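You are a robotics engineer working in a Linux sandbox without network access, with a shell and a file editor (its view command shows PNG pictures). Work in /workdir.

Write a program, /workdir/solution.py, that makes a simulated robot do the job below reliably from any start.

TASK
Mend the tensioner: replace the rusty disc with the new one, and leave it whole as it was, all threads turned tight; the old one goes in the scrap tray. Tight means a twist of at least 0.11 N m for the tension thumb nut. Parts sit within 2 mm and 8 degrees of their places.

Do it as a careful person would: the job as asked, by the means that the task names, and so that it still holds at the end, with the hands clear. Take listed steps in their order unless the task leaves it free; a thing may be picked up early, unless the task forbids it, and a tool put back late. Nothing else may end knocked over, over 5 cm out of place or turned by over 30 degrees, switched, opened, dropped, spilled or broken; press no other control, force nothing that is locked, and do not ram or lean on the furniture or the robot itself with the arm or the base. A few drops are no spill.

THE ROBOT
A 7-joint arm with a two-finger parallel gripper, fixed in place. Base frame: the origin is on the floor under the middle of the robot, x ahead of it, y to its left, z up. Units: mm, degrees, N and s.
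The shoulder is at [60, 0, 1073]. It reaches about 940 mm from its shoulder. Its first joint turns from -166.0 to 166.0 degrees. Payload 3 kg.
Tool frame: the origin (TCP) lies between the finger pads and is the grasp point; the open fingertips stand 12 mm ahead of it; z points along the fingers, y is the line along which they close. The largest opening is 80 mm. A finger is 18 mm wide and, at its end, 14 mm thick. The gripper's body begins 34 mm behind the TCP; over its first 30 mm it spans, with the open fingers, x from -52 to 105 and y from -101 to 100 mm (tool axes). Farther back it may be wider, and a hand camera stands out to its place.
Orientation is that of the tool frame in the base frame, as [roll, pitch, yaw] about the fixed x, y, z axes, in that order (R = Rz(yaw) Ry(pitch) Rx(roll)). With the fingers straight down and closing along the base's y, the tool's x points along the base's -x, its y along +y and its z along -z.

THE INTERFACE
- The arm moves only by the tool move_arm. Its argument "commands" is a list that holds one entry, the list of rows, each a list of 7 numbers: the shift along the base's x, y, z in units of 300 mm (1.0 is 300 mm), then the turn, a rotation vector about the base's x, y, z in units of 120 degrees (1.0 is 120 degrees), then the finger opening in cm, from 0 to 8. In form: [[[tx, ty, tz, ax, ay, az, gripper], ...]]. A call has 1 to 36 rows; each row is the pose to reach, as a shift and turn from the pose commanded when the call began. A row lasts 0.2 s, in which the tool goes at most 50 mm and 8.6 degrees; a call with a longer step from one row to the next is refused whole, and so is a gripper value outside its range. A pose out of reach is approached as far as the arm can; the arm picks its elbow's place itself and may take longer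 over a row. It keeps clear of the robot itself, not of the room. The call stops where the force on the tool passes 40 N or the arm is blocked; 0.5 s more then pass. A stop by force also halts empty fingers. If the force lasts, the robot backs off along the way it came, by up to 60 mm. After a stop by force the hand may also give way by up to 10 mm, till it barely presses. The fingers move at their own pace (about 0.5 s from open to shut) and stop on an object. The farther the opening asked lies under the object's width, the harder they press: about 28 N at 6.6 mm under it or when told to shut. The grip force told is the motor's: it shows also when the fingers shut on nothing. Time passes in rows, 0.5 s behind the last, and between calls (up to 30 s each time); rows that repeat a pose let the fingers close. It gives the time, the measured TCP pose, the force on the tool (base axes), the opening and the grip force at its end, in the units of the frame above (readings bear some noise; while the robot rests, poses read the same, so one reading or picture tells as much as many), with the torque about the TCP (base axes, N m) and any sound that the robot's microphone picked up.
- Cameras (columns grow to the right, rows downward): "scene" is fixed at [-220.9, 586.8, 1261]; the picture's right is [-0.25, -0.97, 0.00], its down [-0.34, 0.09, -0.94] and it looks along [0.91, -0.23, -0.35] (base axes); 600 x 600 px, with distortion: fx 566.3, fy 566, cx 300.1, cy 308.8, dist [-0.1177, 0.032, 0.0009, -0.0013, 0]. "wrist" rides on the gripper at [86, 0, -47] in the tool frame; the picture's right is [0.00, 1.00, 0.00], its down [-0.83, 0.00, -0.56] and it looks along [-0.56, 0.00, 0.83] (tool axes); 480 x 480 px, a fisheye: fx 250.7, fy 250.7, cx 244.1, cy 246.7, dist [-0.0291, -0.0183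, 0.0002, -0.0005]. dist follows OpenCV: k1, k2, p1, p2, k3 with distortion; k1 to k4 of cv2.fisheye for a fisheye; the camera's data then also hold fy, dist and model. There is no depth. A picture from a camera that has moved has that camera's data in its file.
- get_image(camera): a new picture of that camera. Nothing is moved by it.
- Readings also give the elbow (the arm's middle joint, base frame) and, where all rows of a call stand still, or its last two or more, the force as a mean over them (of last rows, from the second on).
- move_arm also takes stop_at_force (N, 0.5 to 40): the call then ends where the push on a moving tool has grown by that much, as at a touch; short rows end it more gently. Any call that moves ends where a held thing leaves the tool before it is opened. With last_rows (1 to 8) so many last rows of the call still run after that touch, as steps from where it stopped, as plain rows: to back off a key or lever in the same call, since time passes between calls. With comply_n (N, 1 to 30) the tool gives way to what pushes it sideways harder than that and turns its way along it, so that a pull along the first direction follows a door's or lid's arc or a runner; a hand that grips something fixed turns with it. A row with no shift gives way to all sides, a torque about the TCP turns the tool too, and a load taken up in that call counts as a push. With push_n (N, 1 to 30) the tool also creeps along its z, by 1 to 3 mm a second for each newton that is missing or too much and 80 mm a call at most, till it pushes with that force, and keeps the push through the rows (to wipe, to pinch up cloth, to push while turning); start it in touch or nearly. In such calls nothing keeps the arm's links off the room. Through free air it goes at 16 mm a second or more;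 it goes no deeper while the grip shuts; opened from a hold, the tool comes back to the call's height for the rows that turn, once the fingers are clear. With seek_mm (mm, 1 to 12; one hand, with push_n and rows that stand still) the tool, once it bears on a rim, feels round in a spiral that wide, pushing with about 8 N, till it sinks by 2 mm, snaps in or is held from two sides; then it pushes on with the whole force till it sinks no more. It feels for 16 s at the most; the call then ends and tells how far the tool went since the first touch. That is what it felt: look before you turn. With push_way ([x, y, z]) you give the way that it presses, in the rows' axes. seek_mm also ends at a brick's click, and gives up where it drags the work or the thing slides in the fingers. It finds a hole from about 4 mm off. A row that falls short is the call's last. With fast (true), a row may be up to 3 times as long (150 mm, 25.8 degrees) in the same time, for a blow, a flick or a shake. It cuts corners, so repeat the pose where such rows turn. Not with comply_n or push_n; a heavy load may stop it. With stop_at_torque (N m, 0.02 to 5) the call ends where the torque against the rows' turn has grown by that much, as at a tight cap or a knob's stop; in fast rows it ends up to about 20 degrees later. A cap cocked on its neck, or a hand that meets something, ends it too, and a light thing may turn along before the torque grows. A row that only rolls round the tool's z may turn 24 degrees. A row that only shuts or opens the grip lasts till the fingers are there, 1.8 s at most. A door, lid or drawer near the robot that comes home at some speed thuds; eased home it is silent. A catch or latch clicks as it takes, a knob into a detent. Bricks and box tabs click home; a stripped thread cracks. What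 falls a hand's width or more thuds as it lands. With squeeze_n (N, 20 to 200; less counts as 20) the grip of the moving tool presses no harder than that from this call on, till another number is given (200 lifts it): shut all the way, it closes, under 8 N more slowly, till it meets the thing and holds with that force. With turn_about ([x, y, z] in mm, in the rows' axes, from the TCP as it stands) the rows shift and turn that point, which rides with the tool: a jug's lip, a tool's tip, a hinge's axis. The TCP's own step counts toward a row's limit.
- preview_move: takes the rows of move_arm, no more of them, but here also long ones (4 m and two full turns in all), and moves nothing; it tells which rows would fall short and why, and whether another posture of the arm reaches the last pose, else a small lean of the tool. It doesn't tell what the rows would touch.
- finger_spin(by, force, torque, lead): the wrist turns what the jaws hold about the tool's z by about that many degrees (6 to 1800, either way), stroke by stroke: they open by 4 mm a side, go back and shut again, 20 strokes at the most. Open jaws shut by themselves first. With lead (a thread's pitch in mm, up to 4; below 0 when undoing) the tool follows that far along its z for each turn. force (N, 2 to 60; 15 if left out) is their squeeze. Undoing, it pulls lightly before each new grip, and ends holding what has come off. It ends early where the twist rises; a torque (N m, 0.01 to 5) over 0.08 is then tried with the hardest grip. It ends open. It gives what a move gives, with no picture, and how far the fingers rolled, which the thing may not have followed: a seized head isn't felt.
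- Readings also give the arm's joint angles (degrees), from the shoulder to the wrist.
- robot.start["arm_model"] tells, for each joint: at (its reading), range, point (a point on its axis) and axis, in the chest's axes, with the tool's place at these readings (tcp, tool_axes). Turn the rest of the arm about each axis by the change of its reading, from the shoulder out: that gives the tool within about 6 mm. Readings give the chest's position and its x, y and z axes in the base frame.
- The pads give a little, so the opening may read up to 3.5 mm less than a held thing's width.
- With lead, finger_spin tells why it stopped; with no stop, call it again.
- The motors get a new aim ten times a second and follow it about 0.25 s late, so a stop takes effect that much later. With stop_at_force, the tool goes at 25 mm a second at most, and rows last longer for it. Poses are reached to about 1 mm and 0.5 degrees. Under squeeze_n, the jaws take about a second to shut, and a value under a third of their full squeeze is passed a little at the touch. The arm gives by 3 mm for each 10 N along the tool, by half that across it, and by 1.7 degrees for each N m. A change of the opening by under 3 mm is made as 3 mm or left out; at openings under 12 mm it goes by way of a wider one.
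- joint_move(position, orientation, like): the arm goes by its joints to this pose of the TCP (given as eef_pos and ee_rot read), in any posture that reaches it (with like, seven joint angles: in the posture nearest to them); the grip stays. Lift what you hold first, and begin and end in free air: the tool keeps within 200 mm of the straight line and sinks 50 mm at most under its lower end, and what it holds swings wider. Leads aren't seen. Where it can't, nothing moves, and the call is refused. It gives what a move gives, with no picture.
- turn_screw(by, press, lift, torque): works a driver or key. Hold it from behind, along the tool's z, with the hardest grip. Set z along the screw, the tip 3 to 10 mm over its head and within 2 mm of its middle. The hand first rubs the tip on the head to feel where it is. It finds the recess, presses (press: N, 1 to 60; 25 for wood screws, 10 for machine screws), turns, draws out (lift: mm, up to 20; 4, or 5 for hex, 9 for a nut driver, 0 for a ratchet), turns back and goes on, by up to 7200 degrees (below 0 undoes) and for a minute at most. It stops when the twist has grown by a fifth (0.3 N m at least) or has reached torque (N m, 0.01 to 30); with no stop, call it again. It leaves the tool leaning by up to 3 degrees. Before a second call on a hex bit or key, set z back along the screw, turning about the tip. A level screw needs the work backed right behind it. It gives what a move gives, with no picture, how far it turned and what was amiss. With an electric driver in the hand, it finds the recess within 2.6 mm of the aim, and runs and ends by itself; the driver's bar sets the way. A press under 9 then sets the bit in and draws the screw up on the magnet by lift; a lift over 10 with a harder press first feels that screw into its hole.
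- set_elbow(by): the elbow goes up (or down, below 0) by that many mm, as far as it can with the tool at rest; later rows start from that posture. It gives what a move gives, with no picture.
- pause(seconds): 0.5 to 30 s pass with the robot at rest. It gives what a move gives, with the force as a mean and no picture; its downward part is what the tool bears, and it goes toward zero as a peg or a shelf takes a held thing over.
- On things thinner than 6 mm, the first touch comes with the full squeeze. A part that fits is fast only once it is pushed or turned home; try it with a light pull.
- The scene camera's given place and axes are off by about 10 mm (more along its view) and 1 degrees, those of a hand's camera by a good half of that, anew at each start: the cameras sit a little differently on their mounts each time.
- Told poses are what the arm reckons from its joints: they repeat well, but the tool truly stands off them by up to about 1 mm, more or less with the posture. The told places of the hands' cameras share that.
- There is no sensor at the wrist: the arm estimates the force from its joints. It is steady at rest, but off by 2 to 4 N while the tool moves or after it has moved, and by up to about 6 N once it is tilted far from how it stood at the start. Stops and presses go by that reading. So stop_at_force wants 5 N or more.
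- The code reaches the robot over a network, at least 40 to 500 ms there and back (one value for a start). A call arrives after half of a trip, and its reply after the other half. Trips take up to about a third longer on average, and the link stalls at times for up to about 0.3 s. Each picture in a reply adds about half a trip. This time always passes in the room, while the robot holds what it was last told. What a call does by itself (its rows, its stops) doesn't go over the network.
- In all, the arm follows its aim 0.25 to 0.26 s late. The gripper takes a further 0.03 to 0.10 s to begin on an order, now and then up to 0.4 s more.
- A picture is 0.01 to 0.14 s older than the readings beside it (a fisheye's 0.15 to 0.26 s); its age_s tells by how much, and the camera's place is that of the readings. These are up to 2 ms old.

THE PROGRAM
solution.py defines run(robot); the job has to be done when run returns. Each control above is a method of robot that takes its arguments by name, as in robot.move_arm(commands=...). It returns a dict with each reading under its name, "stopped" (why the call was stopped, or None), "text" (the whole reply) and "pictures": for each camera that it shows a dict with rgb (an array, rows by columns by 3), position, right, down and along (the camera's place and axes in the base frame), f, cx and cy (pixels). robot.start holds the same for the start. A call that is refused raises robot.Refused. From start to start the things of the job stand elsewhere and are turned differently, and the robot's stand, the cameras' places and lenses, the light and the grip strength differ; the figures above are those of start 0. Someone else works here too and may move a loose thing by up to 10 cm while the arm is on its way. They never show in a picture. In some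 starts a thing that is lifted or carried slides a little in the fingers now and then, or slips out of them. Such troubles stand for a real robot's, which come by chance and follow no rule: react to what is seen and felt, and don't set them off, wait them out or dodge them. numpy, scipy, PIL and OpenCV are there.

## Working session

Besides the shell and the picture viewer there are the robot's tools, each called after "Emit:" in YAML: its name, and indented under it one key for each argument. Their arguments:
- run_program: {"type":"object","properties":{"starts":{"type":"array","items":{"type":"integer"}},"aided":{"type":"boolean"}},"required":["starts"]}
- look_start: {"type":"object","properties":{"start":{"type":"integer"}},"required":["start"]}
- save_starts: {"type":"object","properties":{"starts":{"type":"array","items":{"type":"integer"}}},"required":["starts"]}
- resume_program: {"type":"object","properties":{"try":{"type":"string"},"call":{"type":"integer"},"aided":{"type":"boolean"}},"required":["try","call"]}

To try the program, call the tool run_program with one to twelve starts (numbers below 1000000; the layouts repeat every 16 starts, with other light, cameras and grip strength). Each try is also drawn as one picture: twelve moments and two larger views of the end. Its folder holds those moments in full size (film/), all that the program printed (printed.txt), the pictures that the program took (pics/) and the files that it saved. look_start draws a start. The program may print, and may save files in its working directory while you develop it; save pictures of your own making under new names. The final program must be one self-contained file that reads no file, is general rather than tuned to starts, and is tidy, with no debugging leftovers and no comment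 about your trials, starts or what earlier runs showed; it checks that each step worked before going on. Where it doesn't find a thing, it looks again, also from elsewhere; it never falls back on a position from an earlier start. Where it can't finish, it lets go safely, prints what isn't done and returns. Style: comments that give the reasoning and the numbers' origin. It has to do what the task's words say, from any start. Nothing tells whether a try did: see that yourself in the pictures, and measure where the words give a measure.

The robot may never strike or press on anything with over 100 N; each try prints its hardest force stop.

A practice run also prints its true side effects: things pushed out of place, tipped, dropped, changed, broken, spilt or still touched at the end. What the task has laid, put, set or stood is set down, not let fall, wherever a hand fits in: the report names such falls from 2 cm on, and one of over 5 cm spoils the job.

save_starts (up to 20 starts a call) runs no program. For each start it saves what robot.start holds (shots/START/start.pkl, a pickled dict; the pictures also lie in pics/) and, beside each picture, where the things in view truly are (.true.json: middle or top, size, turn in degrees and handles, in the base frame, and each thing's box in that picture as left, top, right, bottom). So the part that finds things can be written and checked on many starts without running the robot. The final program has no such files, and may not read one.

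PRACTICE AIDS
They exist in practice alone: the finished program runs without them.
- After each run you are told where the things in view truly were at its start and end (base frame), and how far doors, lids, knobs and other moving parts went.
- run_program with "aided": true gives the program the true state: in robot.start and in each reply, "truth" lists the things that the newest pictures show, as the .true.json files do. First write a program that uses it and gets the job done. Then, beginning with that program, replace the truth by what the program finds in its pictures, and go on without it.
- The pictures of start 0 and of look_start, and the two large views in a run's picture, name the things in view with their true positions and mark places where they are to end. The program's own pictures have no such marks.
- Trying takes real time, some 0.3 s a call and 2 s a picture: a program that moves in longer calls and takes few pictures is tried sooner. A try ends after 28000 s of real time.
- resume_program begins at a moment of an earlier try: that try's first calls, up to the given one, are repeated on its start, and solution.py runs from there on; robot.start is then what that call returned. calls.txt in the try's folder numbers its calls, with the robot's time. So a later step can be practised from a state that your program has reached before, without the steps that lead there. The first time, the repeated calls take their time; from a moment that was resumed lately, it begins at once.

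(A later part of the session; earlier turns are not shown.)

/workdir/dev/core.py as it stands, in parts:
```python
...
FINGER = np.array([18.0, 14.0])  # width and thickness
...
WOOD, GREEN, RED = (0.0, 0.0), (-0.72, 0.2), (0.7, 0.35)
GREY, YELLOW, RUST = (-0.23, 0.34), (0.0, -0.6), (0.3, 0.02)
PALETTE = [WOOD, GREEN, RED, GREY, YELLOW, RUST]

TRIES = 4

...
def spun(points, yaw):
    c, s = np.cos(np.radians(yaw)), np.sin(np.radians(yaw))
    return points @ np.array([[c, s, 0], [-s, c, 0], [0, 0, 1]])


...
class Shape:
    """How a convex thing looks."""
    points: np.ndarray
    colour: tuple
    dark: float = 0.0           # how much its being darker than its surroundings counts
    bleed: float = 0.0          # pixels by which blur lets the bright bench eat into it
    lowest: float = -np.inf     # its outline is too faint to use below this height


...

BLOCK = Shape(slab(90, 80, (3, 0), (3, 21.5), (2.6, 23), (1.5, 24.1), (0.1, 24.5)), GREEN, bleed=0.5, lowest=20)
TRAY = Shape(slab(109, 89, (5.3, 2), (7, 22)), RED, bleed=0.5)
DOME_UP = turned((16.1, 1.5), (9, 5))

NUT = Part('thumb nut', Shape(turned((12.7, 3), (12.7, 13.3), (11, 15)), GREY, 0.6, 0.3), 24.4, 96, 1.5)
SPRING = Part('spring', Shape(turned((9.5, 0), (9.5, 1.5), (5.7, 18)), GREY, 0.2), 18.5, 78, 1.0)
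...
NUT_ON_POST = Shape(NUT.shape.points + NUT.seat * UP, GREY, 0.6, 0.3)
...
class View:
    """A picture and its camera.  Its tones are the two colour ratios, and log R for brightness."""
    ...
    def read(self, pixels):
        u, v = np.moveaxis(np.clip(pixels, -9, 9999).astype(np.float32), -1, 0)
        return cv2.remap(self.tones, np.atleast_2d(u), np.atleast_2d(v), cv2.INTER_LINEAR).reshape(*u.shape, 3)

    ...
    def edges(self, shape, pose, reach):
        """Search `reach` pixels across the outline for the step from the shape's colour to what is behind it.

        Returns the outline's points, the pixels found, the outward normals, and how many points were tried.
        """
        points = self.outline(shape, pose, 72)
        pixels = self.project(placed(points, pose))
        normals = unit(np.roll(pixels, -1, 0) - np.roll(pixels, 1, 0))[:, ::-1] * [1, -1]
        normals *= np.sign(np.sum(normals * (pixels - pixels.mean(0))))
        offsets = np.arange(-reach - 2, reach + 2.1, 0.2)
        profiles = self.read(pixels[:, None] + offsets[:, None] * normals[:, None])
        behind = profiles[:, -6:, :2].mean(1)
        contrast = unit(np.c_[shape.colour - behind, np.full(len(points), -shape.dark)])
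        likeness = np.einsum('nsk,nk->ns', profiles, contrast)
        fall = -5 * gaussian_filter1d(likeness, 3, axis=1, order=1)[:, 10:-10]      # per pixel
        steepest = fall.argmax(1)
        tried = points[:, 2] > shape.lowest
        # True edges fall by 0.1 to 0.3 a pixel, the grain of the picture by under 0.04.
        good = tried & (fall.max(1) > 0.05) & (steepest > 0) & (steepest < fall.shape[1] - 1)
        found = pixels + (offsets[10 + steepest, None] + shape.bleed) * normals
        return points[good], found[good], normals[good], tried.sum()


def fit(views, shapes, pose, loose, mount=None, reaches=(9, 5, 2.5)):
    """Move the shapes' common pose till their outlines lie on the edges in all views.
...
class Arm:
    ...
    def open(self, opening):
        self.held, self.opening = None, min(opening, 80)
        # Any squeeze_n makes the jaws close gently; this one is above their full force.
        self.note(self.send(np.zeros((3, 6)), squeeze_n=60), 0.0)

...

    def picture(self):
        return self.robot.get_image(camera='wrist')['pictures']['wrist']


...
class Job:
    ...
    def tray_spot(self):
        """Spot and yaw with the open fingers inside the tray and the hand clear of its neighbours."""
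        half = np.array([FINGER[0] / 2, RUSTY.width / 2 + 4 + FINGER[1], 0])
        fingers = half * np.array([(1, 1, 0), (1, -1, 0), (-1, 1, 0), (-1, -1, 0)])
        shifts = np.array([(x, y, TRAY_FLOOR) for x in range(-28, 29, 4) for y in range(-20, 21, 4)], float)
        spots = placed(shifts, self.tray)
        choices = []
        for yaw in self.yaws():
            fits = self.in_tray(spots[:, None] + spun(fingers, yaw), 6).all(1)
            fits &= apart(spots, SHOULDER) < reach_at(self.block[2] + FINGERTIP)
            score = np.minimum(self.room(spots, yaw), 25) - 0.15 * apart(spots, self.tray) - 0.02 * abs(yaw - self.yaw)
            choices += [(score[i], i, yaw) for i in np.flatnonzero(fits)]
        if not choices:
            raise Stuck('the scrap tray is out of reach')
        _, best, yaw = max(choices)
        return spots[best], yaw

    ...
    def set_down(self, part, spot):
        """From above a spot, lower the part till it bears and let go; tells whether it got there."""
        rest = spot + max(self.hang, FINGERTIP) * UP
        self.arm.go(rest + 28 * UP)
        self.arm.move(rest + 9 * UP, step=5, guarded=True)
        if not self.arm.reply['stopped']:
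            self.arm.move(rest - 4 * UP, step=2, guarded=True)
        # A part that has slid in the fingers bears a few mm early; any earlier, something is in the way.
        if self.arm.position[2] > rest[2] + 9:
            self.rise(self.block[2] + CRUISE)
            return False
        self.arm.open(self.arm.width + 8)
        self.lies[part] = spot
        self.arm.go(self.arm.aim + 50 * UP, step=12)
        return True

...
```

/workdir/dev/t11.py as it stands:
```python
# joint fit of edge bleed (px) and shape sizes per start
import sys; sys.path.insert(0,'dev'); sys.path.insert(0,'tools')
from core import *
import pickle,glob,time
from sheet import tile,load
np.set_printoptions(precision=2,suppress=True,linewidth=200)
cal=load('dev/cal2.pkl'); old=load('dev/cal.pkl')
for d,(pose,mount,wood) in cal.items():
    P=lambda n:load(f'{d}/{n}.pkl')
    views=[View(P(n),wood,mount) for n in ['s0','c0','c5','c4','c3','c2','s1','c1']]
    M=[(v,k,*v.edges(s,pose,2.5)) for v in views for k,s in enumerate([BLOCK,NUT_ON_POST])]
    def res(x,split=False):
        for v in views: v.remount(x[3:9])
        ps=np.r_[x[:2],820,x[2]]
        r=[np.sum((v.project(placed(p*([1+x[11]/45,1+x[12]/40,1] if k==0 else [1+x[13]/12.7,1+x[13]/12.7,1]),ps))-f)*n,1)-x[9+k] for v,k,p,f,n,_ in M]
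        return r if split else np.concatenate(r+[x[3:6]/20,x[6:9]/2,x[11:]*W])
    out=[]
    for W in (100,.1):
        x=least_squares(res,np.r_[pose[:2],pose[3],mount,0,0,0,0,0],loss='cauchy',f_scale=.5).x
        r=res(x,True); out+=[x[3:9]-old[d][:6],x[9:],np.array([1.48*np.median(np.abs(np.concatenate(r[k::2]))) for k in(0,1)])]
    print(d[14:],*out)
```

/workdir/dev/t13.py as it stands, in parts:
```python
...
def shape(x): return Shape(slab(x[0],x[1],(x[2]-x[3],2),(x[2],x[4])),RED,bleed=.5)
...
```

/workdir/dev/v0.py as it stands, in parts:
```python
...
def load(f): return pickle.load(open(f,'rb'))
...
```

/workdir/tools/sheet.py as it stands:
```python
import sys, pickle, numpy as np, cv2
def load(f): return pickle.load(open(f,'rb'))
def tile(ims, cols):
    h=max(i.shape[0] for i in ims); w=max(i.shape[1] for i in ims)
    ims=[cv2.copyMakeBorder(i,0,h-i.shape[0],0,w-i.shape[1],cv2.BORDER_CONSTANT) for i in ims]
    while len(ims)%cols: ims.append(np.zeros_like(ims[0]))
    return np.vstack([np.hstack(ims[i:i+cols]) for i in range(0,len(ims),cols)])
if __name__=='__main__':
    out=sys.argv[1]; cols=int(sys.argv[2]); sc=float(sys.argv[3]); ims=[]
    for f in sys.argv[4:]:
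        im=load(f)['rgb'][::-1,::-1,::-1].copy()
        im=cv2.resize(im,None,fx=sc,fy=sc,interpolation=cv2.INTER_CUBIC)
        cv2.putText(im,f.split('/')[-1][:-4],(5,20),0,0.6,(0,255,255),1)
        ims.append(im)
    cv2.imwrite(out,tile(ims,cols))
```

View /workdir/view/b.png

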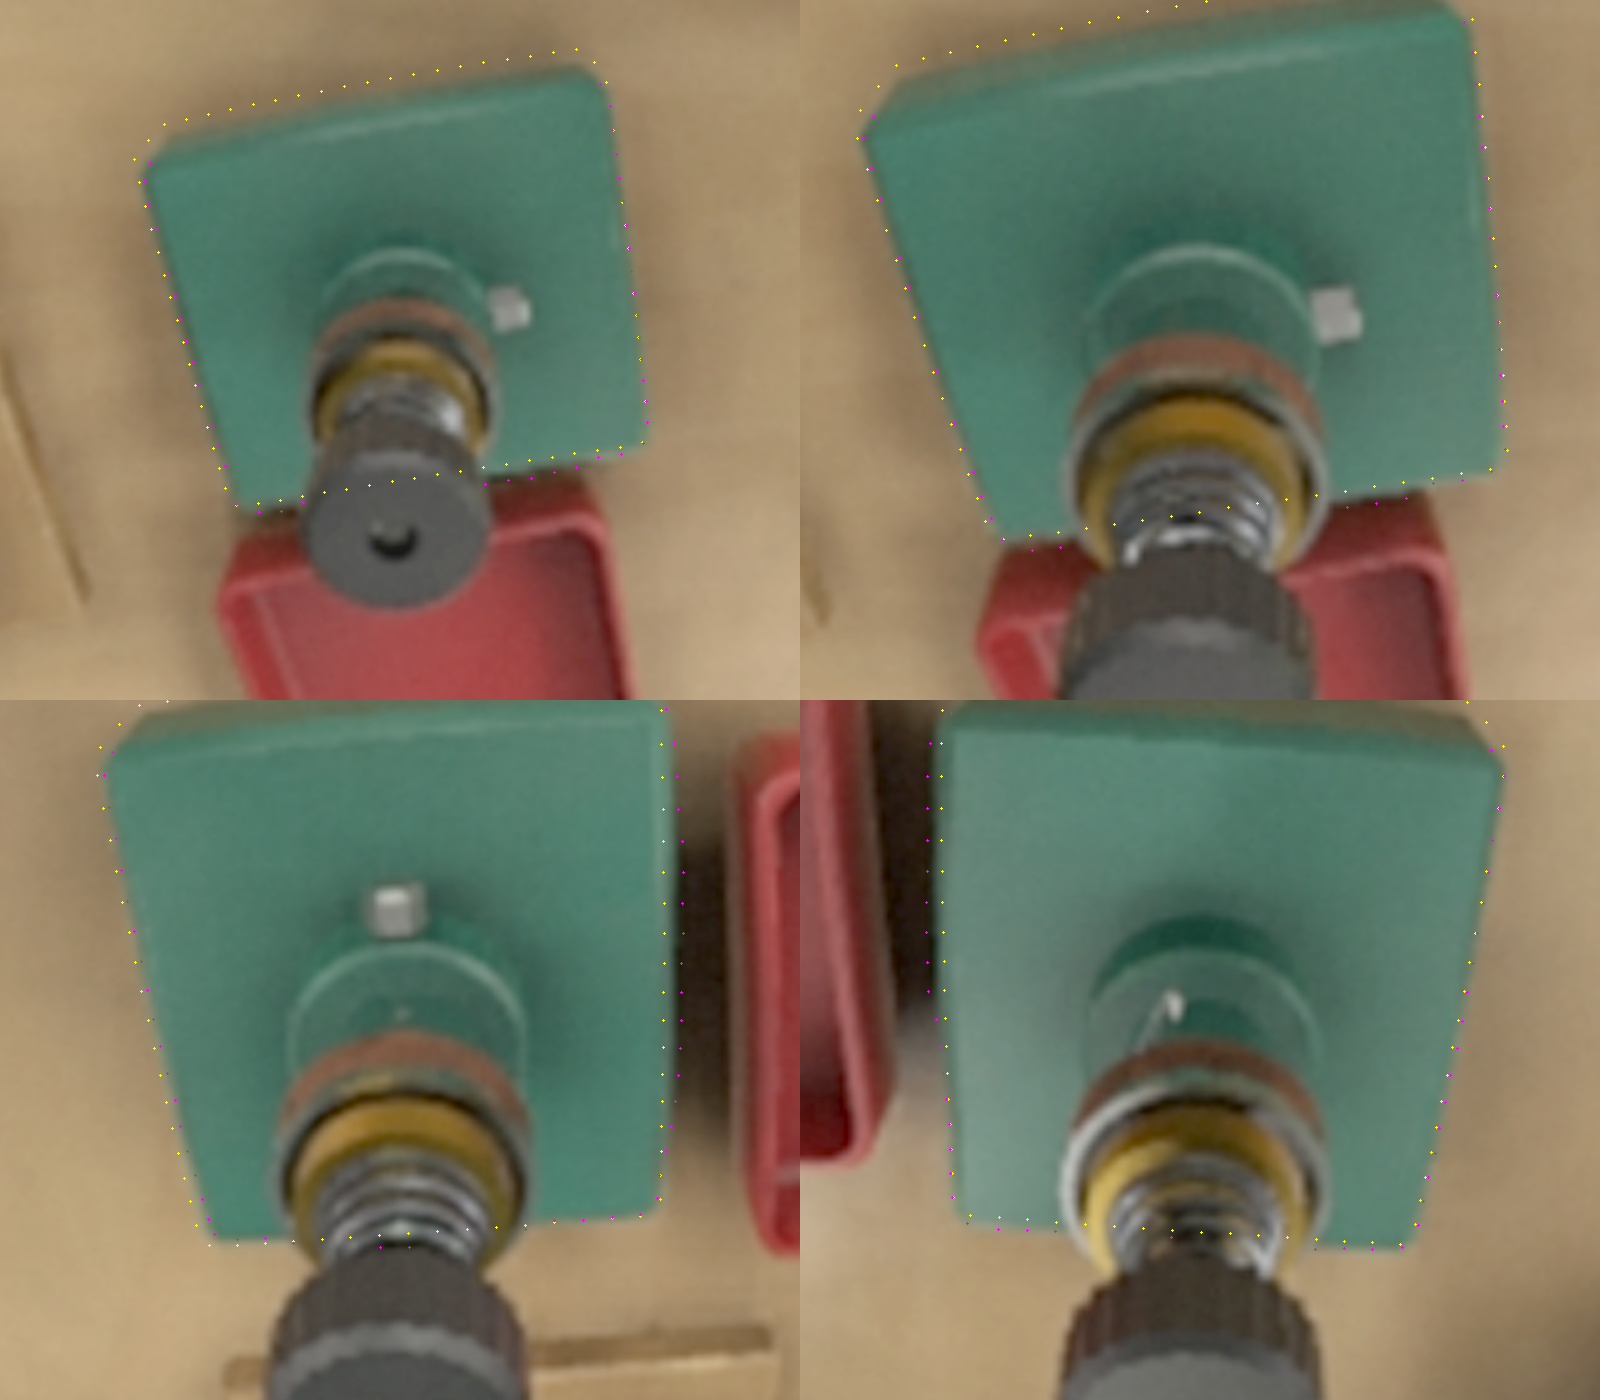

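```bash
cd /workdir && export OMP_NUM_THREADS=1 OPENBLAS_NUM_THREADS=1 && python3 - <<'EOF'
s=open('dev/core.py').read()
s=s.replace("""    bleed: float = 0.0          # pixels by which blur lets the bright bench eat into it
""","")
s=s.replace("GREEN, bleed=0.5, lowest=20)","GREEN, lowest=20)").replace("RED, bleed=0.5)","RED)")
s=s.replace("GREY, 0.6, 0.3)","GREY, 0.6)")
s=s.replace("""        found = pixels + (offsets[10 + steepest, None] + shape.bleed) * normals
""","""        # In a blurred edge the brighter side's colour prevails, and eats into the darker side.
        light = profiles @ [-0.5, 0, 1]
        step = np.take_along_axis(light[:, 20:] - light[:, :-20], steepest[:, None], 1)
        found = pixels + (offsets[10 + steepest, None] + BLEED * (1 - shape.dark) * step) * normals
""")
s=s.replace("PALETTE = [WOOD, GREEN, RED, GREY, YELLOW, RUST]\n","PALETTE = [WOOD, GREEN, RED, GREY, YELLOW, RUST]\nBLEED = 1.2                     # pixels that a colour edge shifts by, per unit of log brightness across it\n")
open('dev/core.py','w').write(s)
EOF
python3 dev/t9.py | cut -c1-190; python3 dev/t11.py | cut -c1-100
```

```text
start1 [-0.66 -2.21 -7.63] [ 0.15 -0.1 ] [ 0.87 -0.39] 0.65 0.75 [-0.08  0.05] [ 0.44  0.11  0.7  -0.01  0.13 -0.06] 
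     tray [ 0.74 -0.42] 0.8 0.99 150 32.0 [0.43 0.5 ] 0.8 [0.3 0.1] 0.86 [1.29 0.34] 0.82 3.3
start11 [2.14 0.66 5.05] [-0.22 -0.3 ] [0.76 0.04] 0.68 0.66 [-0.06 -0.01] [-0.09  0.45  0.53 -0.13 -0.01  0.09] 
     tray [ 2.7  -1.55] 0.0 0.93 270 26.0 [-0.13  0.1 ] 0.78 [-0.07 -0.27] 0.82 [-0.32 -0.04] 0.78 3.9
start12 [-5.79 -6.1  -1.39] [-0.05  0.11] [-1.46  1.39] 0.7 0.71 [-0.04  0.07] [-0.04  0.31  0.47 -0.07 -0.    0.03] 
     tray [ 0.88 -0.63] 0.4 1.0 150 29.0 [-0.08 -0.36] 0.8 [ 0.64 -0.02] 0.86 [ 0.84 -0.51] 0.82 4.3
start13 [ 6.69  1.82 -0.8 ] [ 0.17 -0.2 ] [ 0.63 -0.34] 0.67 0.76 [-0.09  0.02] [ 0.29  0.15  0.65 -0.04  0.09 -0.1 ] 
     tray [1.27 0.01] 0.3 0.97 135 26.0 [-0.79 -0.46] 0.78 [-1.11 -0.2 ] 0.84 [-0.9  -0.47] 0.78 3.5
start14 [-2.78  5.65 -1.24] [-0.08 -0.03] [ 3.02 -2.52] 0.68 0.62 [0.02 0.02] [-0.18  0.56  0.61 -0.18 -0.08  0.29] 
     tray [ 0.89 -0.94] 1.3 0.88 225 -2.0 [-0.02  0.01] 0.78 [-0.11  0.24] 0.86 [ 0.39 -0.12] 0.78 3.2
start15 [ 1.84 -1.48  1.39] [-0.05 -0.16] [ 0.89 -0.11] 0.71 0.69 [-0.07  0.04] [ 0.25  0.13  0.61 -0.02  0.07 -0.13] 
     tray [ 0.8  -0.83] -0.3 0.99 390 22.0 [-0.01  0.25] 0.78 [0.17 0.27] 0.82 [0.93 0.69] 0.8 3.9
start2 [  8.38   9.76 -10.46] [0.01 0.04] [0.61 0.05] 0.71 0.69 [-0.01  0.02] [ 0.32  0.34  0.96 -0.07  0.09 -0.15] 
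     tray [ 0.27 -0.85] 0.5 0.99 225 31.0 [0.14 0.28] 0.82 [-0.07  0.27] 0.88 [-0.24  0.37] 0.82 3.9
start4 [9.9  8.56 1.48] [ 0.02 -0.16] [ 2.81 -2.86] 0.68 0.64 [0.01 0.03] [ 0.6   0.14  0.71  0.02  0.17 -0.23] 
     tray [1.62 0.97] -0.4 0.83 225 18.0 [-0.27  0.2 ] 0.79 [0.07 0.1 ] 0.83 [-0.05  0.15] 0.81 3.0
start5 [  6.53   2.27 -10.17] [-0.11 -0.07] [ 2.83 -2.91] 0.65 0.71 [-0.08  0.05] [ 0.07 -0.33 -0.13  0.12  0.02 -0.17] 
     tray [-1.06  0.59] -0.4 0.96 135 24.0 [ 0.25 -0.27] 0.78 [0.18 0.25] 0.86 [0.28 0.21] 0.82 3.3
start6 [-2.54  0.07  3.15] [-0.02 -0.01] [ 0.51 -0.08] 0.67 0.64 [0.02 0.05] [ 0.22  0.32  0.85 -0.07  0.08 -0.09] 
     tray [-0.45  0.49] 0.2 1.0 255 4.0 [-0.02 -0.12] 0.8 [0.35 0.07] 0.86 [ 0.22 -0.06] 0.78 3.2
start7 [-8.36  3.3  14.99] [-0.25 -0.27] [ 0.09 -0.1 ] 0.7 0.69 [0.06 0.09] [ 0.5   0.18  0.8   0.03  0.17 -0.24] 
     tray [0.88 0.19] 0.6 0.86 165 26.0 [ 0.2  -0.21] 0.86 3.9
start9 [ 0.08  1.78 -4.48] [0.19 0.12] [0.67 0.12] 0.68 0.73 [-0.05  0.02] [ 0.02  0.03  0.07 -0.01  0.01  0.01] 
     tray [ 0.81 -0.83] -0.2 0.97 390 16.0 [-0.23  1.01] 0.84 [-0.06 -0.08] 0.86 [-0.05  0.21] 0.82 3.5
start3 [  8.63   9.97 -11.92] [-0.13  0.13] [ 0.64 -0.14] 0.68 0.65 [0.02 0.04] [ 0.44  0.2   0.94 -0.03  0.13 -0.2 ] 
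     tray [ 1.18 -0.02] 1.0 0.96 255 6.0 [-0.17 -0.04] 0.8 [ 0.06 -0.1 ] 0.85 [0.03 0.12] 0.82 4.1
start8 [-3.04 -0.62 -0.32] [-0.04 -0.27] [-1.75  1.41] 0.71 0.76 [-0.04  0.05] [ 0.34  0.44  0.77 -0.12  0.12 -0.13] 
     tray [ 1.02 -0.77] -0.2 0.97 255 30.0 [-0.34 -0.48] 0.78 [0.08 0.02] 0.82 [-0.4 -0. ] 0.78 3.9
start10 [ 1.12 -0.74 -7.56] [-0.58 -0.87] [ 3.08 -3.18] 0.71 0.48 [-0.22  0.66] [-0.05  0.49  0.27 -0.02 -0.13 -0.  ] 
     tray [-1.59 -0.41] -0.1 0.94 210 26.0 [0.3  0.25] 0.82 [-0.28 -0.04] 0.88 [-0.41 -0.22] 0.8 3.5
1 [ 0.46  0.14  0.86 -0.03  0.13 -0.08] [ 0.12 -0.01 -0.    0.    0.  ] [0.43 0.51] [ 0.45  0.03  0.
11 [-0.1   0.43  0.45 -0.13 -0.02  0.09] [ 0.07 -0.09 -0.    0.    0.  ] [0.4  0.35] [-0.12  0.37  0
12 [-0.09  0.12  0.04 -0.01 -0.02  0.03] [-0.07 -0.18 -0.    0.    0.  ] [0.35 0.45] [-0.19 -0.03 -0
13 [ 0.27  0.04  0.42 -0.    0.08 -0.09] [-0.02 -0.12 -0.    0.   -0.  ] [0.39 0.38] [ 0.31  0.01  0
14 [-0.22  0.4   0.31 -0.13 -0.09  0.27] [-0.01 -0.17 -0.    0.    0.  ] [0.33 0.43] [-0.27  0.29  0
15 [ 0.25  0.23  0.76 -0.05  0.08 -0.13] [ 0.08  0.02 -0.    0.   -0.  ] [0.38 0.38] [ 0.28  0.18  0
2 [ 0.28 -0.    0.34  0.02  0.08 -0.12] [-0.07 -0.2  -0.    0.    0.  ] [0.35 0.37] [ 0.22 -0.17  0.
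4 [ 0.65  0.77  1.48 -0.17  0.19 -0.25] [ 0.32  0.12 -0.    0.   -0.  ] [0.4 0.5] [ 0.7   0.84  1.61
5 [ 0.08  0.06  0.63 -0.    0.02 -0.15] [ 0.23  0.21 -0.    0.    0.  ] [0.31 0.35] [ 0.05 -0.14  0.
6 [ 0.19  0.18  0.59 -0.02  0.07 -0.09] [ 0.   -0.13 -0.    0.    0.  ] [0.35 0.4 ] [ 0.08 -0.09  0.
7 [ 0.47 -0.03  0.46  0.09  0.16 -0.24] [-0.01 -0.18 -0.    0.    0.  ] [0.4 0.4] [ 0.39 -0.18  0.23
9 [-0.01  0.   -0.04 -0.01 -0.    0.03] [ 0.05 -0.07 -0.    0.    0.  ] [0.41 0.44] [-0.07 -0.21 -0.
3 [ 0.43  0.19  0.84 -0.03  0.13 -0.19] [ 0.08 -0.1  -0.    0.    0.  ] [0.32 0.38] [ 0.32  0.04  0.
8 [ 0.3   0.3   0.53 -0.08  0.1  -0.13] [-0.01 -0.11 -0.    0.    0.  ] [0.32 0.35] [ 0.21  0.2   0.
10 [-0.01  0.56  0.49 -0.05 -0.11 -0.02] [ 0.08  0.04 -0.    0.   -0.  ] [0.71 0.71] [ 0.2   0.39  0
```

```bash
cd /workdir && export OMP_NUM_THREADS=1 OPENBLAS_NUM_THREADS=1 && cat > dev/t12.py <<'EOF'
import sys; sys.path.insert(0,'dev'); sys.path.insert(0,'tools')
from t10 import *
cal=load('dev/cal2.pkl'); ims=[]
for d in ['runs/013_start10','runs/014_start1','runs/014_start4']:
  pose,mount,wood=cal[d]
  for n in ['s0','s1']+[f'c{i}' for i in range(9)]:
    v=View(load(f'{d}/{n}.pkl'),wood,mount); b,_,m=fit([v],[BLOCK],pose,[1,1,0,1]); b2,_,m2=fit([v],[NUT_ON_POST],pose,[1,1,0,0],reaches=(5,2.5)); print(n,(b-pose)[[0,1,3]],round(m,2),(b2-pose)[:2],round(m2,2),v.camera['eef_pos'],v.camera['ee_rot'],v.camera.get('joint angles'),v.camera.get('age_s'))
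print(v.camera.keys())
EOF
python3 dev/t12.py; head -30 runs/013_start10/calls.txt
```

```text
s0 [0.2  0.25 0.07] 0.88 [-0.26  0.09] 0.93 [512.1, 414.0, 1150.1] [179.8, 0.0, -135.2] None 0.243
s1 [0.1  0.56 0.83] 0.71 [-0.11 -0.15] 0.6 [448.7, 505.9, 1049.8] [179.9, 0.0, -135.2] None 0.254
c0 [ 0.65 -0.76  0.14] 0.84 [ 0.2  -0.43] 0.9 [576.0, 434.6, 1020.2] [180.0, 0.1, -135.1] None 0.254
c1 [0.18 0.39 0.12] 0.84 [-0.03  0.78] 0.97 [576.3, 435.2, 960.1] [180.0, 0.1, -135.1] None 0.23
c2 [ 1.45 -1.28  0.4 ] 0.75 [ 0.58 -0.61] 0.82 [575.5, 435.3, 960.7] [-180.0, 0.1, 140.0] None 0.26
c3 [-0.89 -0.77  0.27] 0.79 [ 0.17 -0.4 ] 0.86 [575.6, 434.8, 960.3] [-179.9, 0.2, -50.0] None 0.229
c4 [-1.19 -0.93  0.11] 0.78 [0.18 1.22] 0.93 [576.0, 435.2, 959.9] [180.0, 0.1, 35.1] None 0.246
c5 [-0.82 -1.36 -0.18] 0.84 [-0.03  0.49] 0.89 [576.3, 435.6, 1020.6] [-179.9, 0.0, 35.0] None 0.245
c6 [-1.04 -1.33  0.33] 0.76 [-0.03 -1.  ] 0.97 [590.1, 378.8, 975.3] [-179.8, -0.1, -49.8] None 0.229
c7 [1.2  0.06 0.16] 0.73 [0.75 0.25] 0.6 [519.3, 449.3, 975.1] [179.9, -0.2, -135.0] None 0.236
c8 [ 1.06  0.64 -0.28] 0.73 [0.64 0.83] 0.92 [590.9, 378.1, 974.9] [-179.8, 0.0, -134.9] None 0.236
s0 [ 0.5  -0.16  0.08] 0.88 [ 0.12 -0.11] 0.88 [583.0, 484.8, 1149.2] [179.8, 0.1, -134.9] None 0.173
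s1 [ 0.1  -0.05  0.29] 0.68 [-0.03  0.15] 0.83 [519.3, 576.7, 1049.9] [-180.0, 0.0, -135.0] None 0.161
c0 [ 0.09 -0.07  0.1 ] 0.82 [-0.08  0.09] 0.9 [646.8, 505.8, 1019.9] [-180.0, 0.0, -135.0] None 0.175
c1 [-0.21 -0.59  0.03] 0.76 [-0.35 -0.51] 0.89 [646.9, 506.0, 960.3] [-180.0, 0.0, -135.0] None 0.155
c2 [ 0.64 -0.32 -0.06] 0.85 [ 0.34 -0.08] 0.9 [647.3, 505.7, 959.9] [179.8, 0.0, 140.2] None 0.172
c3 [-0.3   0.16 -0.16] 0.83 [-0.3   0.16] 0.86 [646.8, 506.2, 959.6] [-179.9, -0.2, -50.1] None 0.155
c4 [-0.12 -0.04  0.01] 0.82 [-0.2   0.27] 0.88 [647.3, 505.8, 959.8] [-180.0, -0.2, 35.2] None 0.172
c5 [ 0.38 -0.2  -0.  ] 0.84 [0.17 0.07] 0.92 [647.1, 506.3, 1020.6] [-179.9, -0.2, 35.2] None 0.162
c6 [ 0.28 -0.24 -0.62] 0.75 [-0.26 -0.4 ] 0.85 [597.6, 513.4, 975.5] [180.0, -0.1, -50.1] None 0.169
c7 [0.33 0.22 0.09] 0.71 [0.13 0.3 ] 0.75 [597.8, 541.4, 974.8] [179.8, 0.1, -135.2] None 0.186
c8 [ 0.35 -0.04 -0.08] 0.89 [-0.13 -0.19] 0.9 [604.8, 463.7, 974.9] [179.9, 0.0, -135.1] None 0.168
s0 [0.99 0.31 0.02] 0.88 [0.43 0.21] 0.92 [512.1, 485.1, 1150.4] [-179.9, 0.0, -134.9] None 0.187
s1 [-1.18  0.04 -0.44] 0.67 [-0.34  0.41] 0.62 [448.7, 576.9, 1049.1] [-179.9, 0.0, -135.0] None 0.171
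c0 [-0.24 -0.28  0.07] 0.82 [-0.43 -0.34] 0.89 [576.0, 506.0, 1019.8] [180.0, 0.0, -135.0] None 0.179
c1 [-0.13 -0.06 -0.1 ] 0.83 [-0.34 -0.12] 0.9 [576.1, 506.0, 960.0] [-179.9, 0.0, -135.0] None 0.197
c2 [-0.13  0.12  0.03] 0.82 [ 0.03 -0.2 ] 0.88 [576.1, 505.8, 960.4] [179.8, 0.0, 139.9] None 0.188
c3 [-0.09  0.74 -0.23] 0.78 [-0.17  0.56] 0.97 [576.0, 505.9, 960.4] [-179.9, -0.1, -50.0] None 0.189
c4 [ 0.23 -0.31  0.22] 0.75 [-0.16 -0.28] 0.88 [576.2, 505.8, 960.0] [179.8, 0.0, 35.1] None 0.171
c5 [ 0.3  -0.01 -0.05] 0.86 [0.1 0.1] 0.9 [576.1, 506.1, 1020.2] [179.8, 0.0, 35.0] None 0.175
c6 [-0.04 -0.15 -0.52] 0.78 [-0.45 -0.47] 0.9 [526.5, 513.1, 975.4] [-179.9, -0.1, -50.2] None 0.17
c7 [-0.56 -0.29 -0.19] 0.73 [-0.18 -0.19] 0.64 [526.4, 541.5, 974.8] [179.9, 0.0, -134.9] None 0.186
c8 [ 0.6   0.45 -0.25] 0.84 [0.33 0.35] 0.89 [533.3, 463.5, 974.9] [179.9, 0.0, -134.8] None 0.187
dict_keys(['position', 'right', 'down', 'along', 'f', 'cx', 'cy', 'fy', 'dist', 'model', 'age_s', 'rgb', 'eef_pos', 'ee_rot', 'truth', 'width'])
1 1.0 s move_arm
2 3.9 s move_arm
3 4.0 s get_image
4 5.6 s move_arm
5 5.7 s get_image
6 7.3 s move_arm
7 7.3 s get_image
8 8.5 s move_arm
9 8.6 s get_image
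10 11.6 s move_arm
11 11.6 s get_image
12 15.1 s move_arm
13 18.0 s move_arm
14 18.1 s get_image
15 21.1 s move_arm
16 21.1 s get_image
17 22.4 s move_arm
18 22.4 s get_image
19 25.4 s move_arm
20 25.5 s get_image
21 28.5 s move_arm
22 28.5 s get_image
23 29.9 s move_arm
24 30.0 s get_image
25 31.6 s move_arm
26 31.7 s get_image
27 34.3 s move_arm
28 35.2 s move_arm
29 37.2 s move_arm
30 38.8 s move_arm
```

```bash
cd /workdir && for d in runs/014_start14 runs/013_start3 runs/014_start6; do echo $d; grep -n "tray yaw\|leaflet\|put rusty" $d/log.txt | head; python3 - <<EOF
import pickle,numpy as np
U=np.array([1,-1])/2**.5; V=np.array([1,1])/2**.5
p=pickle.load(open('$d/s0.pkl','rb')); B=np.array([q['centre'] for q in p['truth'] if q['name']=='tensioner block'][0])
for q in p['truth']:
    if 'leaflet' in q['name'] or 'tray' in q['name']: c=np.array(q.get('centre',q.get('top'))); print(q,(c-B)[:2]@U,(c-B)[:2]@V)
p=pickle.load(open('$d/rusty_put.pkl','rb')); c=np.array(p['eef_pos']); print((c-B)[:2]@U,(c-B)[:2]@V,p['ee_rot'])
EOF
done; python3 tools/sheet.py view/b.png 4 1 runs/014_start14/{tray0,tray1,rusty_put,c4}.pkl runs/013_start3/{tray0,rusty_put,c3,c4}.pkl
```

```text
runs/014_start14
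15:tray yaw 225 0 0 0.0
16:  MOVED 310.1 leaflet [918.0, 131.0, 953.0] -44.0 -> [925. 125. 953.] -45.0 0
17:put rusty [0.2, 0.1, 836.3]
{'name': 'scrap tray', 'top': [740.0, 379.0, 824.0], 'size': [104.0, 84.0], 'yaw': -45.0} 154.8563850798539 26.162950903902257
{'name': 'scrap tray', 'centre': [740.0, 379.0, 832.0], 'size': [110.0, 90.0, 25.0], 'yaw': -45.0, 'tilt': 0, 'foot_top_z': [820.0, 845.0]} 154.8563850798539 26.162950903902257
154.92709575797258 26.37508293825827 [-180.0, 0.1, -134.8]
runs/013_start3
{'name': 'scrap tray', 'top': [689.0, 361.0, 824.0], 'size': [104.0, 84.0], 'yaw': -41.0} 181.7264427649427 27.577164466275352
{'name': 'scrap tray', 'centre': [689.0, 361.0, 832.0], 'size': [110.0, 90.0, 25.0], 'yaw': -41.0, 'tilt': 0, 'foot_top_z': [820.0, 845.0]} 181.7264427649427 27.577164466275352
181.93857479929872 27.64787514439403 [-180.0, 0.0, -135.0]
runs/014_start6
17:tray yaw 225 0 0 0.0
18:put rusty [0.2, 0.1, 836.3]
{'name': 'scrap tray', 'top': [579.0, 464.0, 824.0], 'size': [104.0, 84.0], 'yaw': -24.0} 181.01933598375615 22.627416997969526
{'name': 'scrap tray', 'centre': [579.0, 464.0, 832.0], 'size': [110.0, 90.0, 25.0], 'yaw': -24.0, 'tilt': 0, 'foot_top_z': [820.0, 845.0]} 181.01933598375615 22.627416997969526
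181.09004666187482 22.83954903232553 [179.9, 0.1, -134.8]grep: runs/013_start3/log.txt: No such file or directory
```

View /workdir/view/b.png

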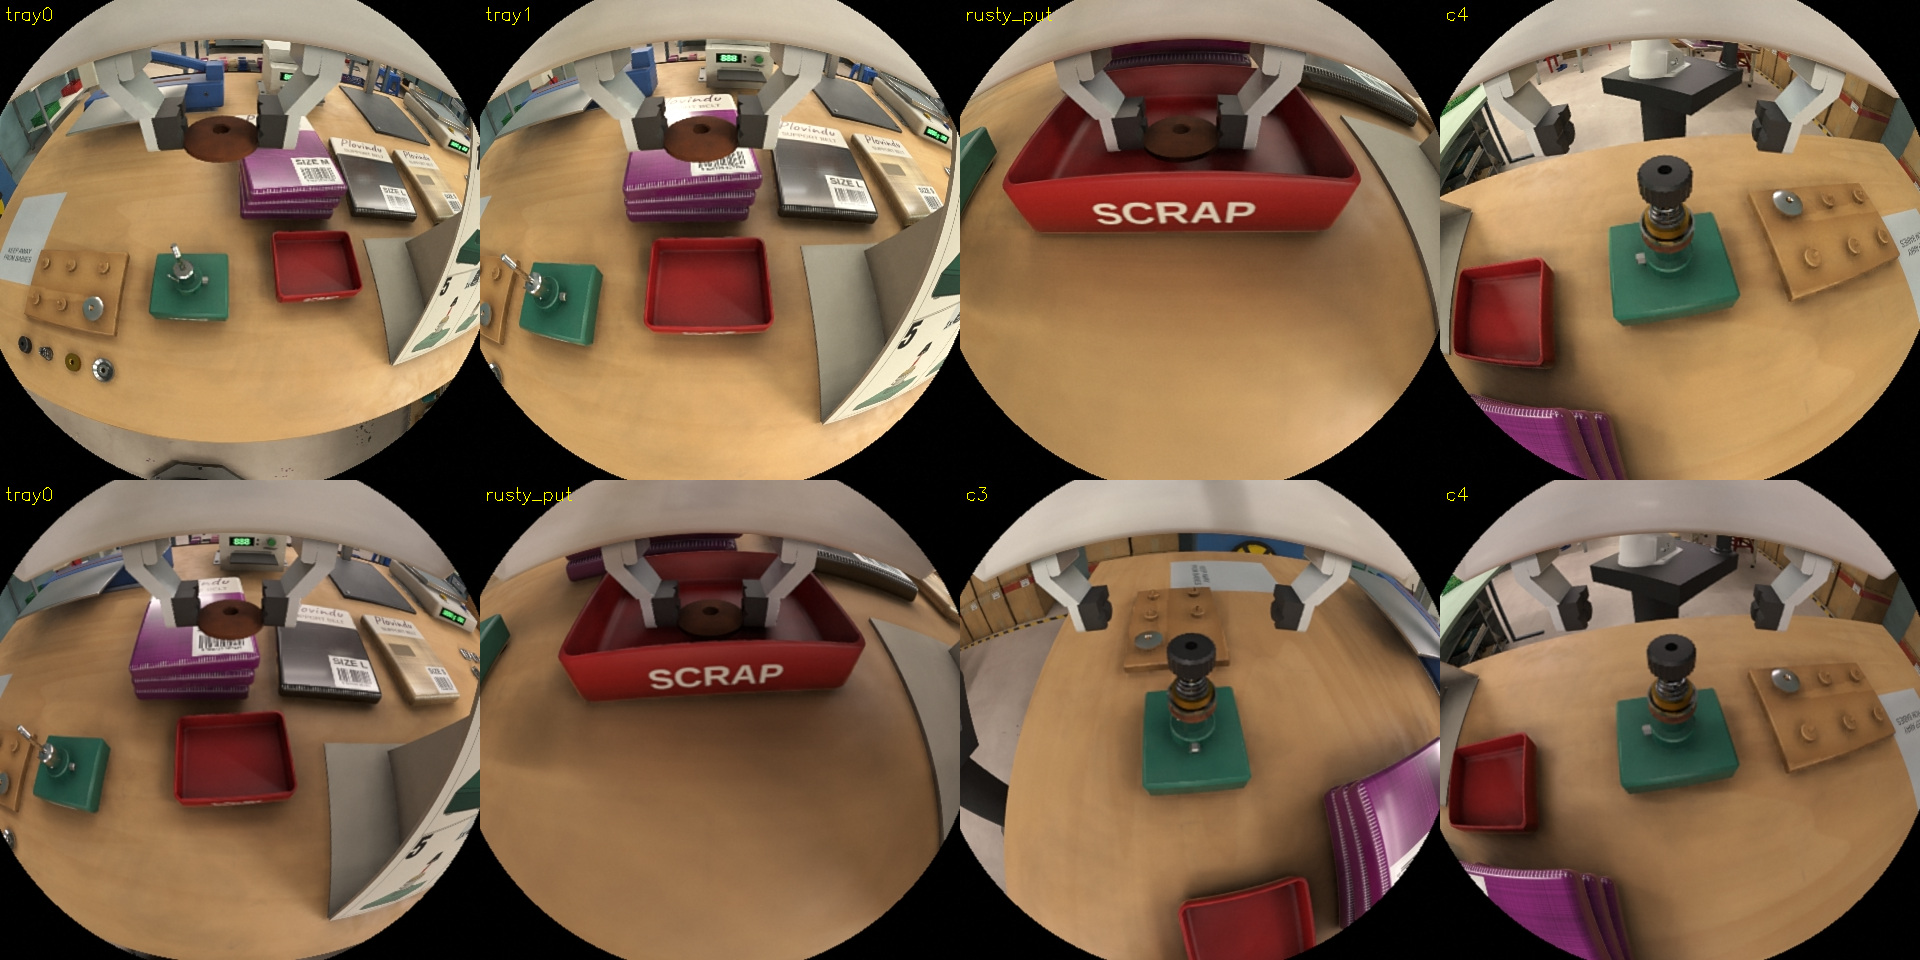

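```bash
cd /workdir && export OMP_NUM_THREADS=1 OPENBLAS_NUM_THREADS=1 && python3 - <<'EOF'
s=open('dev/core.py').read()
s=s.replace("""    def picture(self):
        return""","""    def picture(self):
        self.robot.pause(seconds=0.5)       # a picture is up to 0.26 s old, and must show the arm at rest
        return""")
s=s.replace("RUSTY.width / 2 + 4 + FINGER[1]","RUSTY.width / 2 + 3 + FINGER[1]")
s=s.replace("for x in range(-28, 29, 4) for y in range(-20, 21, 4)]","for x in range(-30, 31, 2) for y in range(-20, 21, 2)]")
s=s.replace("spun(fingers, yaw), 6).all(1)","spun(fingers, yaw), 4).all(1)")
s=s.replace("self.arm.open(self.arm.width + 8)","self.arm.open(self.arm.width + 6)")
open('dev/core.py','w').write(s)
EOF
cat > dev/wrap.py <<'EOF'


# ================================================================ practice logging (not part of the final program)
import sys, time, traceback, functools
np.set_printoptions(precision=1, suppress=True, linewidth=220)
LOG = None
def log(*a): print(*a, file=LOG)
NAMES = {'release washer': 'washer', 'beehive spring': 'spring', 'tension thumb nut': 'nut', 'rusty disc': 'rusty', 'tensioner block': 'block', 'pegboard': 'board', 'tensioner leaflet': 'leaflet'}
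PLAIN = ('clock', 'eef', 'ee_rot', 'wrist_f', 'ft_t', 'gripper_w', 'finger_f', 'joint', 'elbow', 'chest', 'mean f', 'fingers rolled', 'strokes')
class Spy:
    def __init__(s, robot):
        s.r = robot; s.start = robot.start; s.Refused = robot.Refused; s.n = 0; s.last = {}; s.pics = 0; s.reply = robot.start; s.rel = {}; s.watch(robot.start)
    def key(s, t):
        n = t['name']
        if n == 'disc':
            c = np.array(t['centre'])
            if 'new' not in s.last and c[2] < 860: return 'new'
            if 'disc' not in s.last: return 'disc'
            return min(('new', 'disc'), key=lambda k: np.linalg.norm(np.array(s.last[k]['centre']) - c) + 200 * (abs(s.last[k]['tilt'] - t['tilt']) > 120) if k in s.last else 1e9)
        if n == 'scrap tray': return 'tray' if 'centre' in t else None
        return NAMES.get(n)
    def watch(s, r):
        for t in r.get('truth') or []:
            k = s.key(t)
            if not k or 'centre' not in t: continue
            c = np.array(t['centre']); rel = c - s.reply['eef_pos']
            if np.linalg.norm(rel) < 22 and s.reply['finger_force'] > 3:
                rel = np.r_[rel, t['tilt']]
                if k not in s.rel or np.abs(rel - s.rel[k]).max() > 1.6: log('      T inhand', k, rel); s.rel[k] = rel
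            elif k not in s.last or np.linalg.norm(c - s.last[k]['centre']) > 1.8 or k in s.rel or abs(t['tilt'] - s.last[k]['tilt']) > 3:
                log('      T', k, c, 'yaw', t['yaw'], 'tilt', t['tilt']); s.rel.pop(k, None)
            s.last[k] = t
    def __getattr__(s, name):
        def call(**k):
            s.n += 1
            r = getattr(s.r, name)(**k)
            if name == 'get_image': s.pics += 1; log(f'    #{s.n} picture {s.pics}')
            else:
                s.reply = r
                o = {a: b for a, b in k.items() if a != 'commands'}
                if name != 'pause': log(f"    #{s.n} t={r['clock']} {name[:6]} {len(k['commands'][0]) if 'commands' in k else ''} {o or ''} p={r['eef_pos']} r={r['ee_rot']} w={r['gripper_width']} F={r['wrist_force']} Tz={r['ft_torque'][2]}", r.get('fingers rolled', ''), (r['stopped'] or '')[:90])
                for l in r['text'].split('\n'):
                    if l.strip() and not l.startswith(PLAIN) and 'as much as was asked' not in l and 'camera' not in l and 'picture' not in l and not (r['stopped'] and r['stopped'][:30] in l): log('      TEXT', l[:170])
            s.watch(r); return r
        return call
def short(v):
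    if isinstance(v, Part): return v.name
    if isinstance(v, (Shape, View)) or callable(v): return '.'
    if isinstance(v, (tuple, list)): return '(' + ' '.join(map(short, v)) + ')'
    if isinstance(v, (float, np.floating)): return f'{v:.2f}'
    return str(v)
def traced(name, f, enter):
    @functools.wraps(f)
    def g(*a, **k):
        if enter: log('>', name, *[short(v) for v in a[1:]])
        v = f(*a, **k)
        if v is not None: log('  <', name, short(v))
        return v
    return g
for _n in 'calibrate touch_nut survey hover_over_post inspect locate bring take_off pick_up set_down set_aside lay_in_tray thread_on unscrew twist_borne tighten withdraw'.split():
    if hasattr(Job, _n): setattr(Job, _n, traced(_n, getattr(Job, _n), True))
for _n in 'free_spot tray_spot refit close_on roomiest_yaw'.split():
    if hasattr(Job, _n): setattr(Job, _n, traced(_n, getattr(Job, _n), False))
fit = traced('fit', fit, False)
real_run = run
def run(robot):
    global LOG
    LOG = open('log.txt', 'w', buffering=1)
    try: real_run(Spy(robot))
    except Exception: log(traceback.format_exc()); raise
    log('cpu', time.process_time())
EOF
cat > dev/build.sh <<'EOF'
#!/bin/sh
cd /workdir; cat dev/core.py dev/wrap.py $1 > solution.py; python3 -c "import solution" && echo built
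EOF
chmod +x dev/build.sh; cp solution.py dev/old_aided_solution.py; dev/build.sh; python3 - <<'EOF'
import pickle
s=pickle.load(open('/workdir/shots/0/start.pkl','rb')); print(s.keys()); print(s['arm_model'].keys() if isinstance(s['arm_model'],dict) else s['arm_model']); print(s['arm_model'].get('range'))
EOF
```

```text
built
dict_keys(['stopped', 'text', 'clock', 'eef_pos', 'ee_rot', 'wrist_force', 'ft_torque', 'gripper_width', 'finger_force', 'joint angles', 'elbow', 'chest position', 'chest axes', 'pictures', 'arm_model'])
dict_keys(['at', 'range', 'point', 'axis', 'slides', 'tcp', 'tool_axes'])
[[-164.0, 164.0], [-99.0, 99.0], [-164.0, 164.0], [6.0, 174.0], [-164.0, 164.0], [-33.0, 179.0], [-209.0, 119.0]]
```

Emit:
run_program:
  starts: [10,14,7,5]
  aided: true

```text
start 10: the program ran to its end; ended at 834 s after 350 calls; force stops 0; side effects: none; picture: runs/015_start10/film.png
truly, at the start (base frame, mm): disc middle [462.0, 493.0, 842.0], turned -45.0 degrees; disc middle [576.0, 435.0, 889.0], turned -45.0 degrees; release washer middle [576.0, 435.0, 895.0], turned -45.0 degrees; beehive spring middle [576.0, 435.0, 907.0], turned -45.0 degrees; tension thumb nut middle [576.0, 435.0, 923.0], turned -45.0 degrees; rusty disc middle [576.0, 435.0, 884.0], turned -45.0 degrees; scrap tray top [494.0, 363.0, 824.0], turned -132.0 degrees
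truly, at the end (base frame, mm): disc middle [576.0, 434.0, 884.0], turned -9.0 degrees; disc middle [576.0, 434.0, 889.0], turned -45.0 degrees; release washer middle [576.0, 434.0, 895.0], turned -44.0 degrees; beehive spring middle [576.0, 433.0, 907.0], turned -44.0 degrees; tension thumb nut middle [576.0, 434.0, 923.0], turned -69.0 degrees; rusty disc middle [502.0, 380.0, 826.0], turned -40.0 degrees; scrap tray top [493.0, 365.0, 824.0], turned -132.0 degrees; tensioner block middle [576.0, 434.0, 874.0], turned -44.0 degrees; scrap tray middle [493.0, 365.0, 832.0], turned -132.0 degrees; pegboard middle [442.0, 555.0, 833.0], turned -45.0 degrees; belt pack middle [813.0, 488.0, 875.0], turned -39.0 degrees; belt pack middle [813.0, 488.0, 853.0], turned -42.0 degrees; belt pack middle [813.0, 488.0, 831.0], turned -45.0 degrees; tensioner leaflet middle [795.0, 147.0, 953.0], turned -43.0 degrees; polythene tube middle [389.0, 742.0, 820.0], its own corners [[265.0, 725.0, 820.0], [371.0, 619.0, 820.0], [513.0, 760.0, 820.0], [407.0, 866.0, 820.0]], 100% lying open; belt pack middle [940.0, 361.0, 831.0], turned -49.0 degrees
Done: the new disc is in, the nut is tight and the rusty disc lies in the tray.

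start 14: the program ran to its end; ended at 781 s after 310 calls; force stops 0; side effects: none; picture: runs/015_start14/film.png
truly, at the start (base frame, mm): disc middle [497.0, 528.0, 842.0], turned -45.0 degrees; disc middle [612.0, 470.0, 889.0], turned -45.0 degrees; release washer middle [612.0, 470.0, 895.0], turned -45.0 degrees; beehive spring middle [612.0, 470.0, 907.0], turned -45.0 degrees; tension thumb nut middle [612.0, 470.0, 923.0], turned -45.0 degrees; rusty disc middle [612.0, 470.0, 884.0], turned -45.0 degrees; scrap tray top [740.0, 379.0, 824.0], turned -45.0 degrees; tensioner block middle [612.0, 470.0, 874.0], turned -45.0 degrees; pegboard middle [477.0, 590.0, 833.0], turned -45.0 degrees
truly, at the end (base frame, mm): 
Done: the new disc is in, the nut is tight and the rusty disc lies in the tray.

start 7: the program ran to its end; ended at 4 s after 3 calls; force stops 0; side effects: none; picture: runs/015_start7/film.png
truly, at the start (base frame, mm): disc middle [391.0, 634.0, 842.0], turned -45.0 degrees; disc middle [506.0, 576.0, 889.0], turned -45.0 degrees; release washer middle [506.0, 576.0, 895.0], turned -45.0 degrees; beehive spring middle [506.0, 576.0, 907.0], turned -45.0 degrees; tension thumb nut middle [506.0, 576.0, 923.0], turned -45.0 degrees; rusty disc middle [506.0, 576.0, 884.0], turned -45.0 degrees; scrap tray top [584.0, 469.0, 824.0], turned -71.0 degrees; scrap tray middle [584.0, 469.0, 832.0], turned -71.0 degrees; tensioner block middle [506.0, 576.0, 874.0], turned -45.0 degrees; pegboard middle [371.0, 696.0, 833.0], turned -45.0 degrees
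truly, at the end (base frame, mm): disc middle [391.0, 634.0, 842.0], turned -45.0 degrees; disc middle [506.0, 576.0, 889.0], turned -45.0 degrees; release washer middle [506.0, 576.0, 895.0], turned -45.0 degrees; beehive spring middle [506.0, 576.0, 907.0], turned -45.0 degrees; tension thumb nut middle [506.0, 576.0, 923.0], turned -45.0 degrees; rusty disc middle [506.0, 576.0, 884.0], turned -45.0 degrees; scrap tray top [584.0, 469.0, 824.0], turned -71.0 degrees; scrap tray middle [584.0, 469.0, 832.0], turned -71.0 degrees; tensioner block middle [506.0, 576.0, 874.0], turned -45.0 degrees; pegboard middle [371.0, 696.0, 833.0], turned -45.0 degrees
Stopped: 8.01 is not a number from 0 to 8.  Not done: find the tensioner; find the new disc and the scrap tray; take off the thumb nut; take off the spring; take off the washer; take off the good disc; lay the rusty disc in the scrap tray; fit the new disc; fit the good disc; fit the washer; fit the spring; screw the thumb nut on tight.

start 5: the program ran to its end; ended at 3 s after 3 calls; force stops 0; side effects: none; picture: runs/015_start5/film.png
truly, at the start (base frame, mm): disc middle [426.0, 599.0, 842.0], turned -45.0 degrees; disc middle [541.0, 541.0, 889.0], turned -45.0 degrees; release washer middle [541.0, 541.0, 895.0], turned -45.0 degrees; beehive spring middle [541.0, 541.0, 907.0], turned -45.0 degrees; tension thumb nut middle [541.0, 541.0, 923.0], turned -45.0 degrees; rusty disc middle [541.0, 541.0, 884.0], turned -45.0 degrees; scrap tray top [605.0, 372.0, 824.0], turned -66.0 degrees; scrap tray middle [605.0, 372.0, 832.0], turned -66.0 degrees; tensioner block middle [541.0, 541.0, 874.0], turned -45.0 degrees; tensioner leaflet middle [840.0, 174.0, 953.0], turned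 -48.0 degrees
truly, at the end (base frame, mm): disc middle [426.0, 599.0, 842.0], turned -45.0 degrees; disc middle [541.0, 541.0, 889.0], turned -45.0 degrees; release washer middle [541.0, 541.0, 895.0], turned -45.0 degrees; beehive spring middle [541.0, 541.0, 907.0], turned -45.0 degrees; tension thumb nut middle [541.0, 541.0, 923.0], turned -45.0 degrees; rusty disc middle [541.0, 541.0, 884.0], turned -45.0 degrees; scrap tray top [605.0, 372.0, 824.0], turned -66.0 degrees; scrap tray middle [605.0, 372.0, 832.0], turned -66.0 degrees; tensioner block middle [541.0, 541.0, 874.0], turned -45.0 degrees; tensioner leaflet middle [840.0, 174.0, 953.0], turned -48.0 degrees
Stopped: 8.01 is not a number from 0 to 8.  Not done: find the tensioner; find the new disc and the scrap tray; take off the thumb nut; take off the spring; take off the washer; take off the good disc; lay the rusty disc in the scrap tray; fit the new disc; fit the good disc; fit the washer; fit the spring; screw the thumb nut on tight.
```

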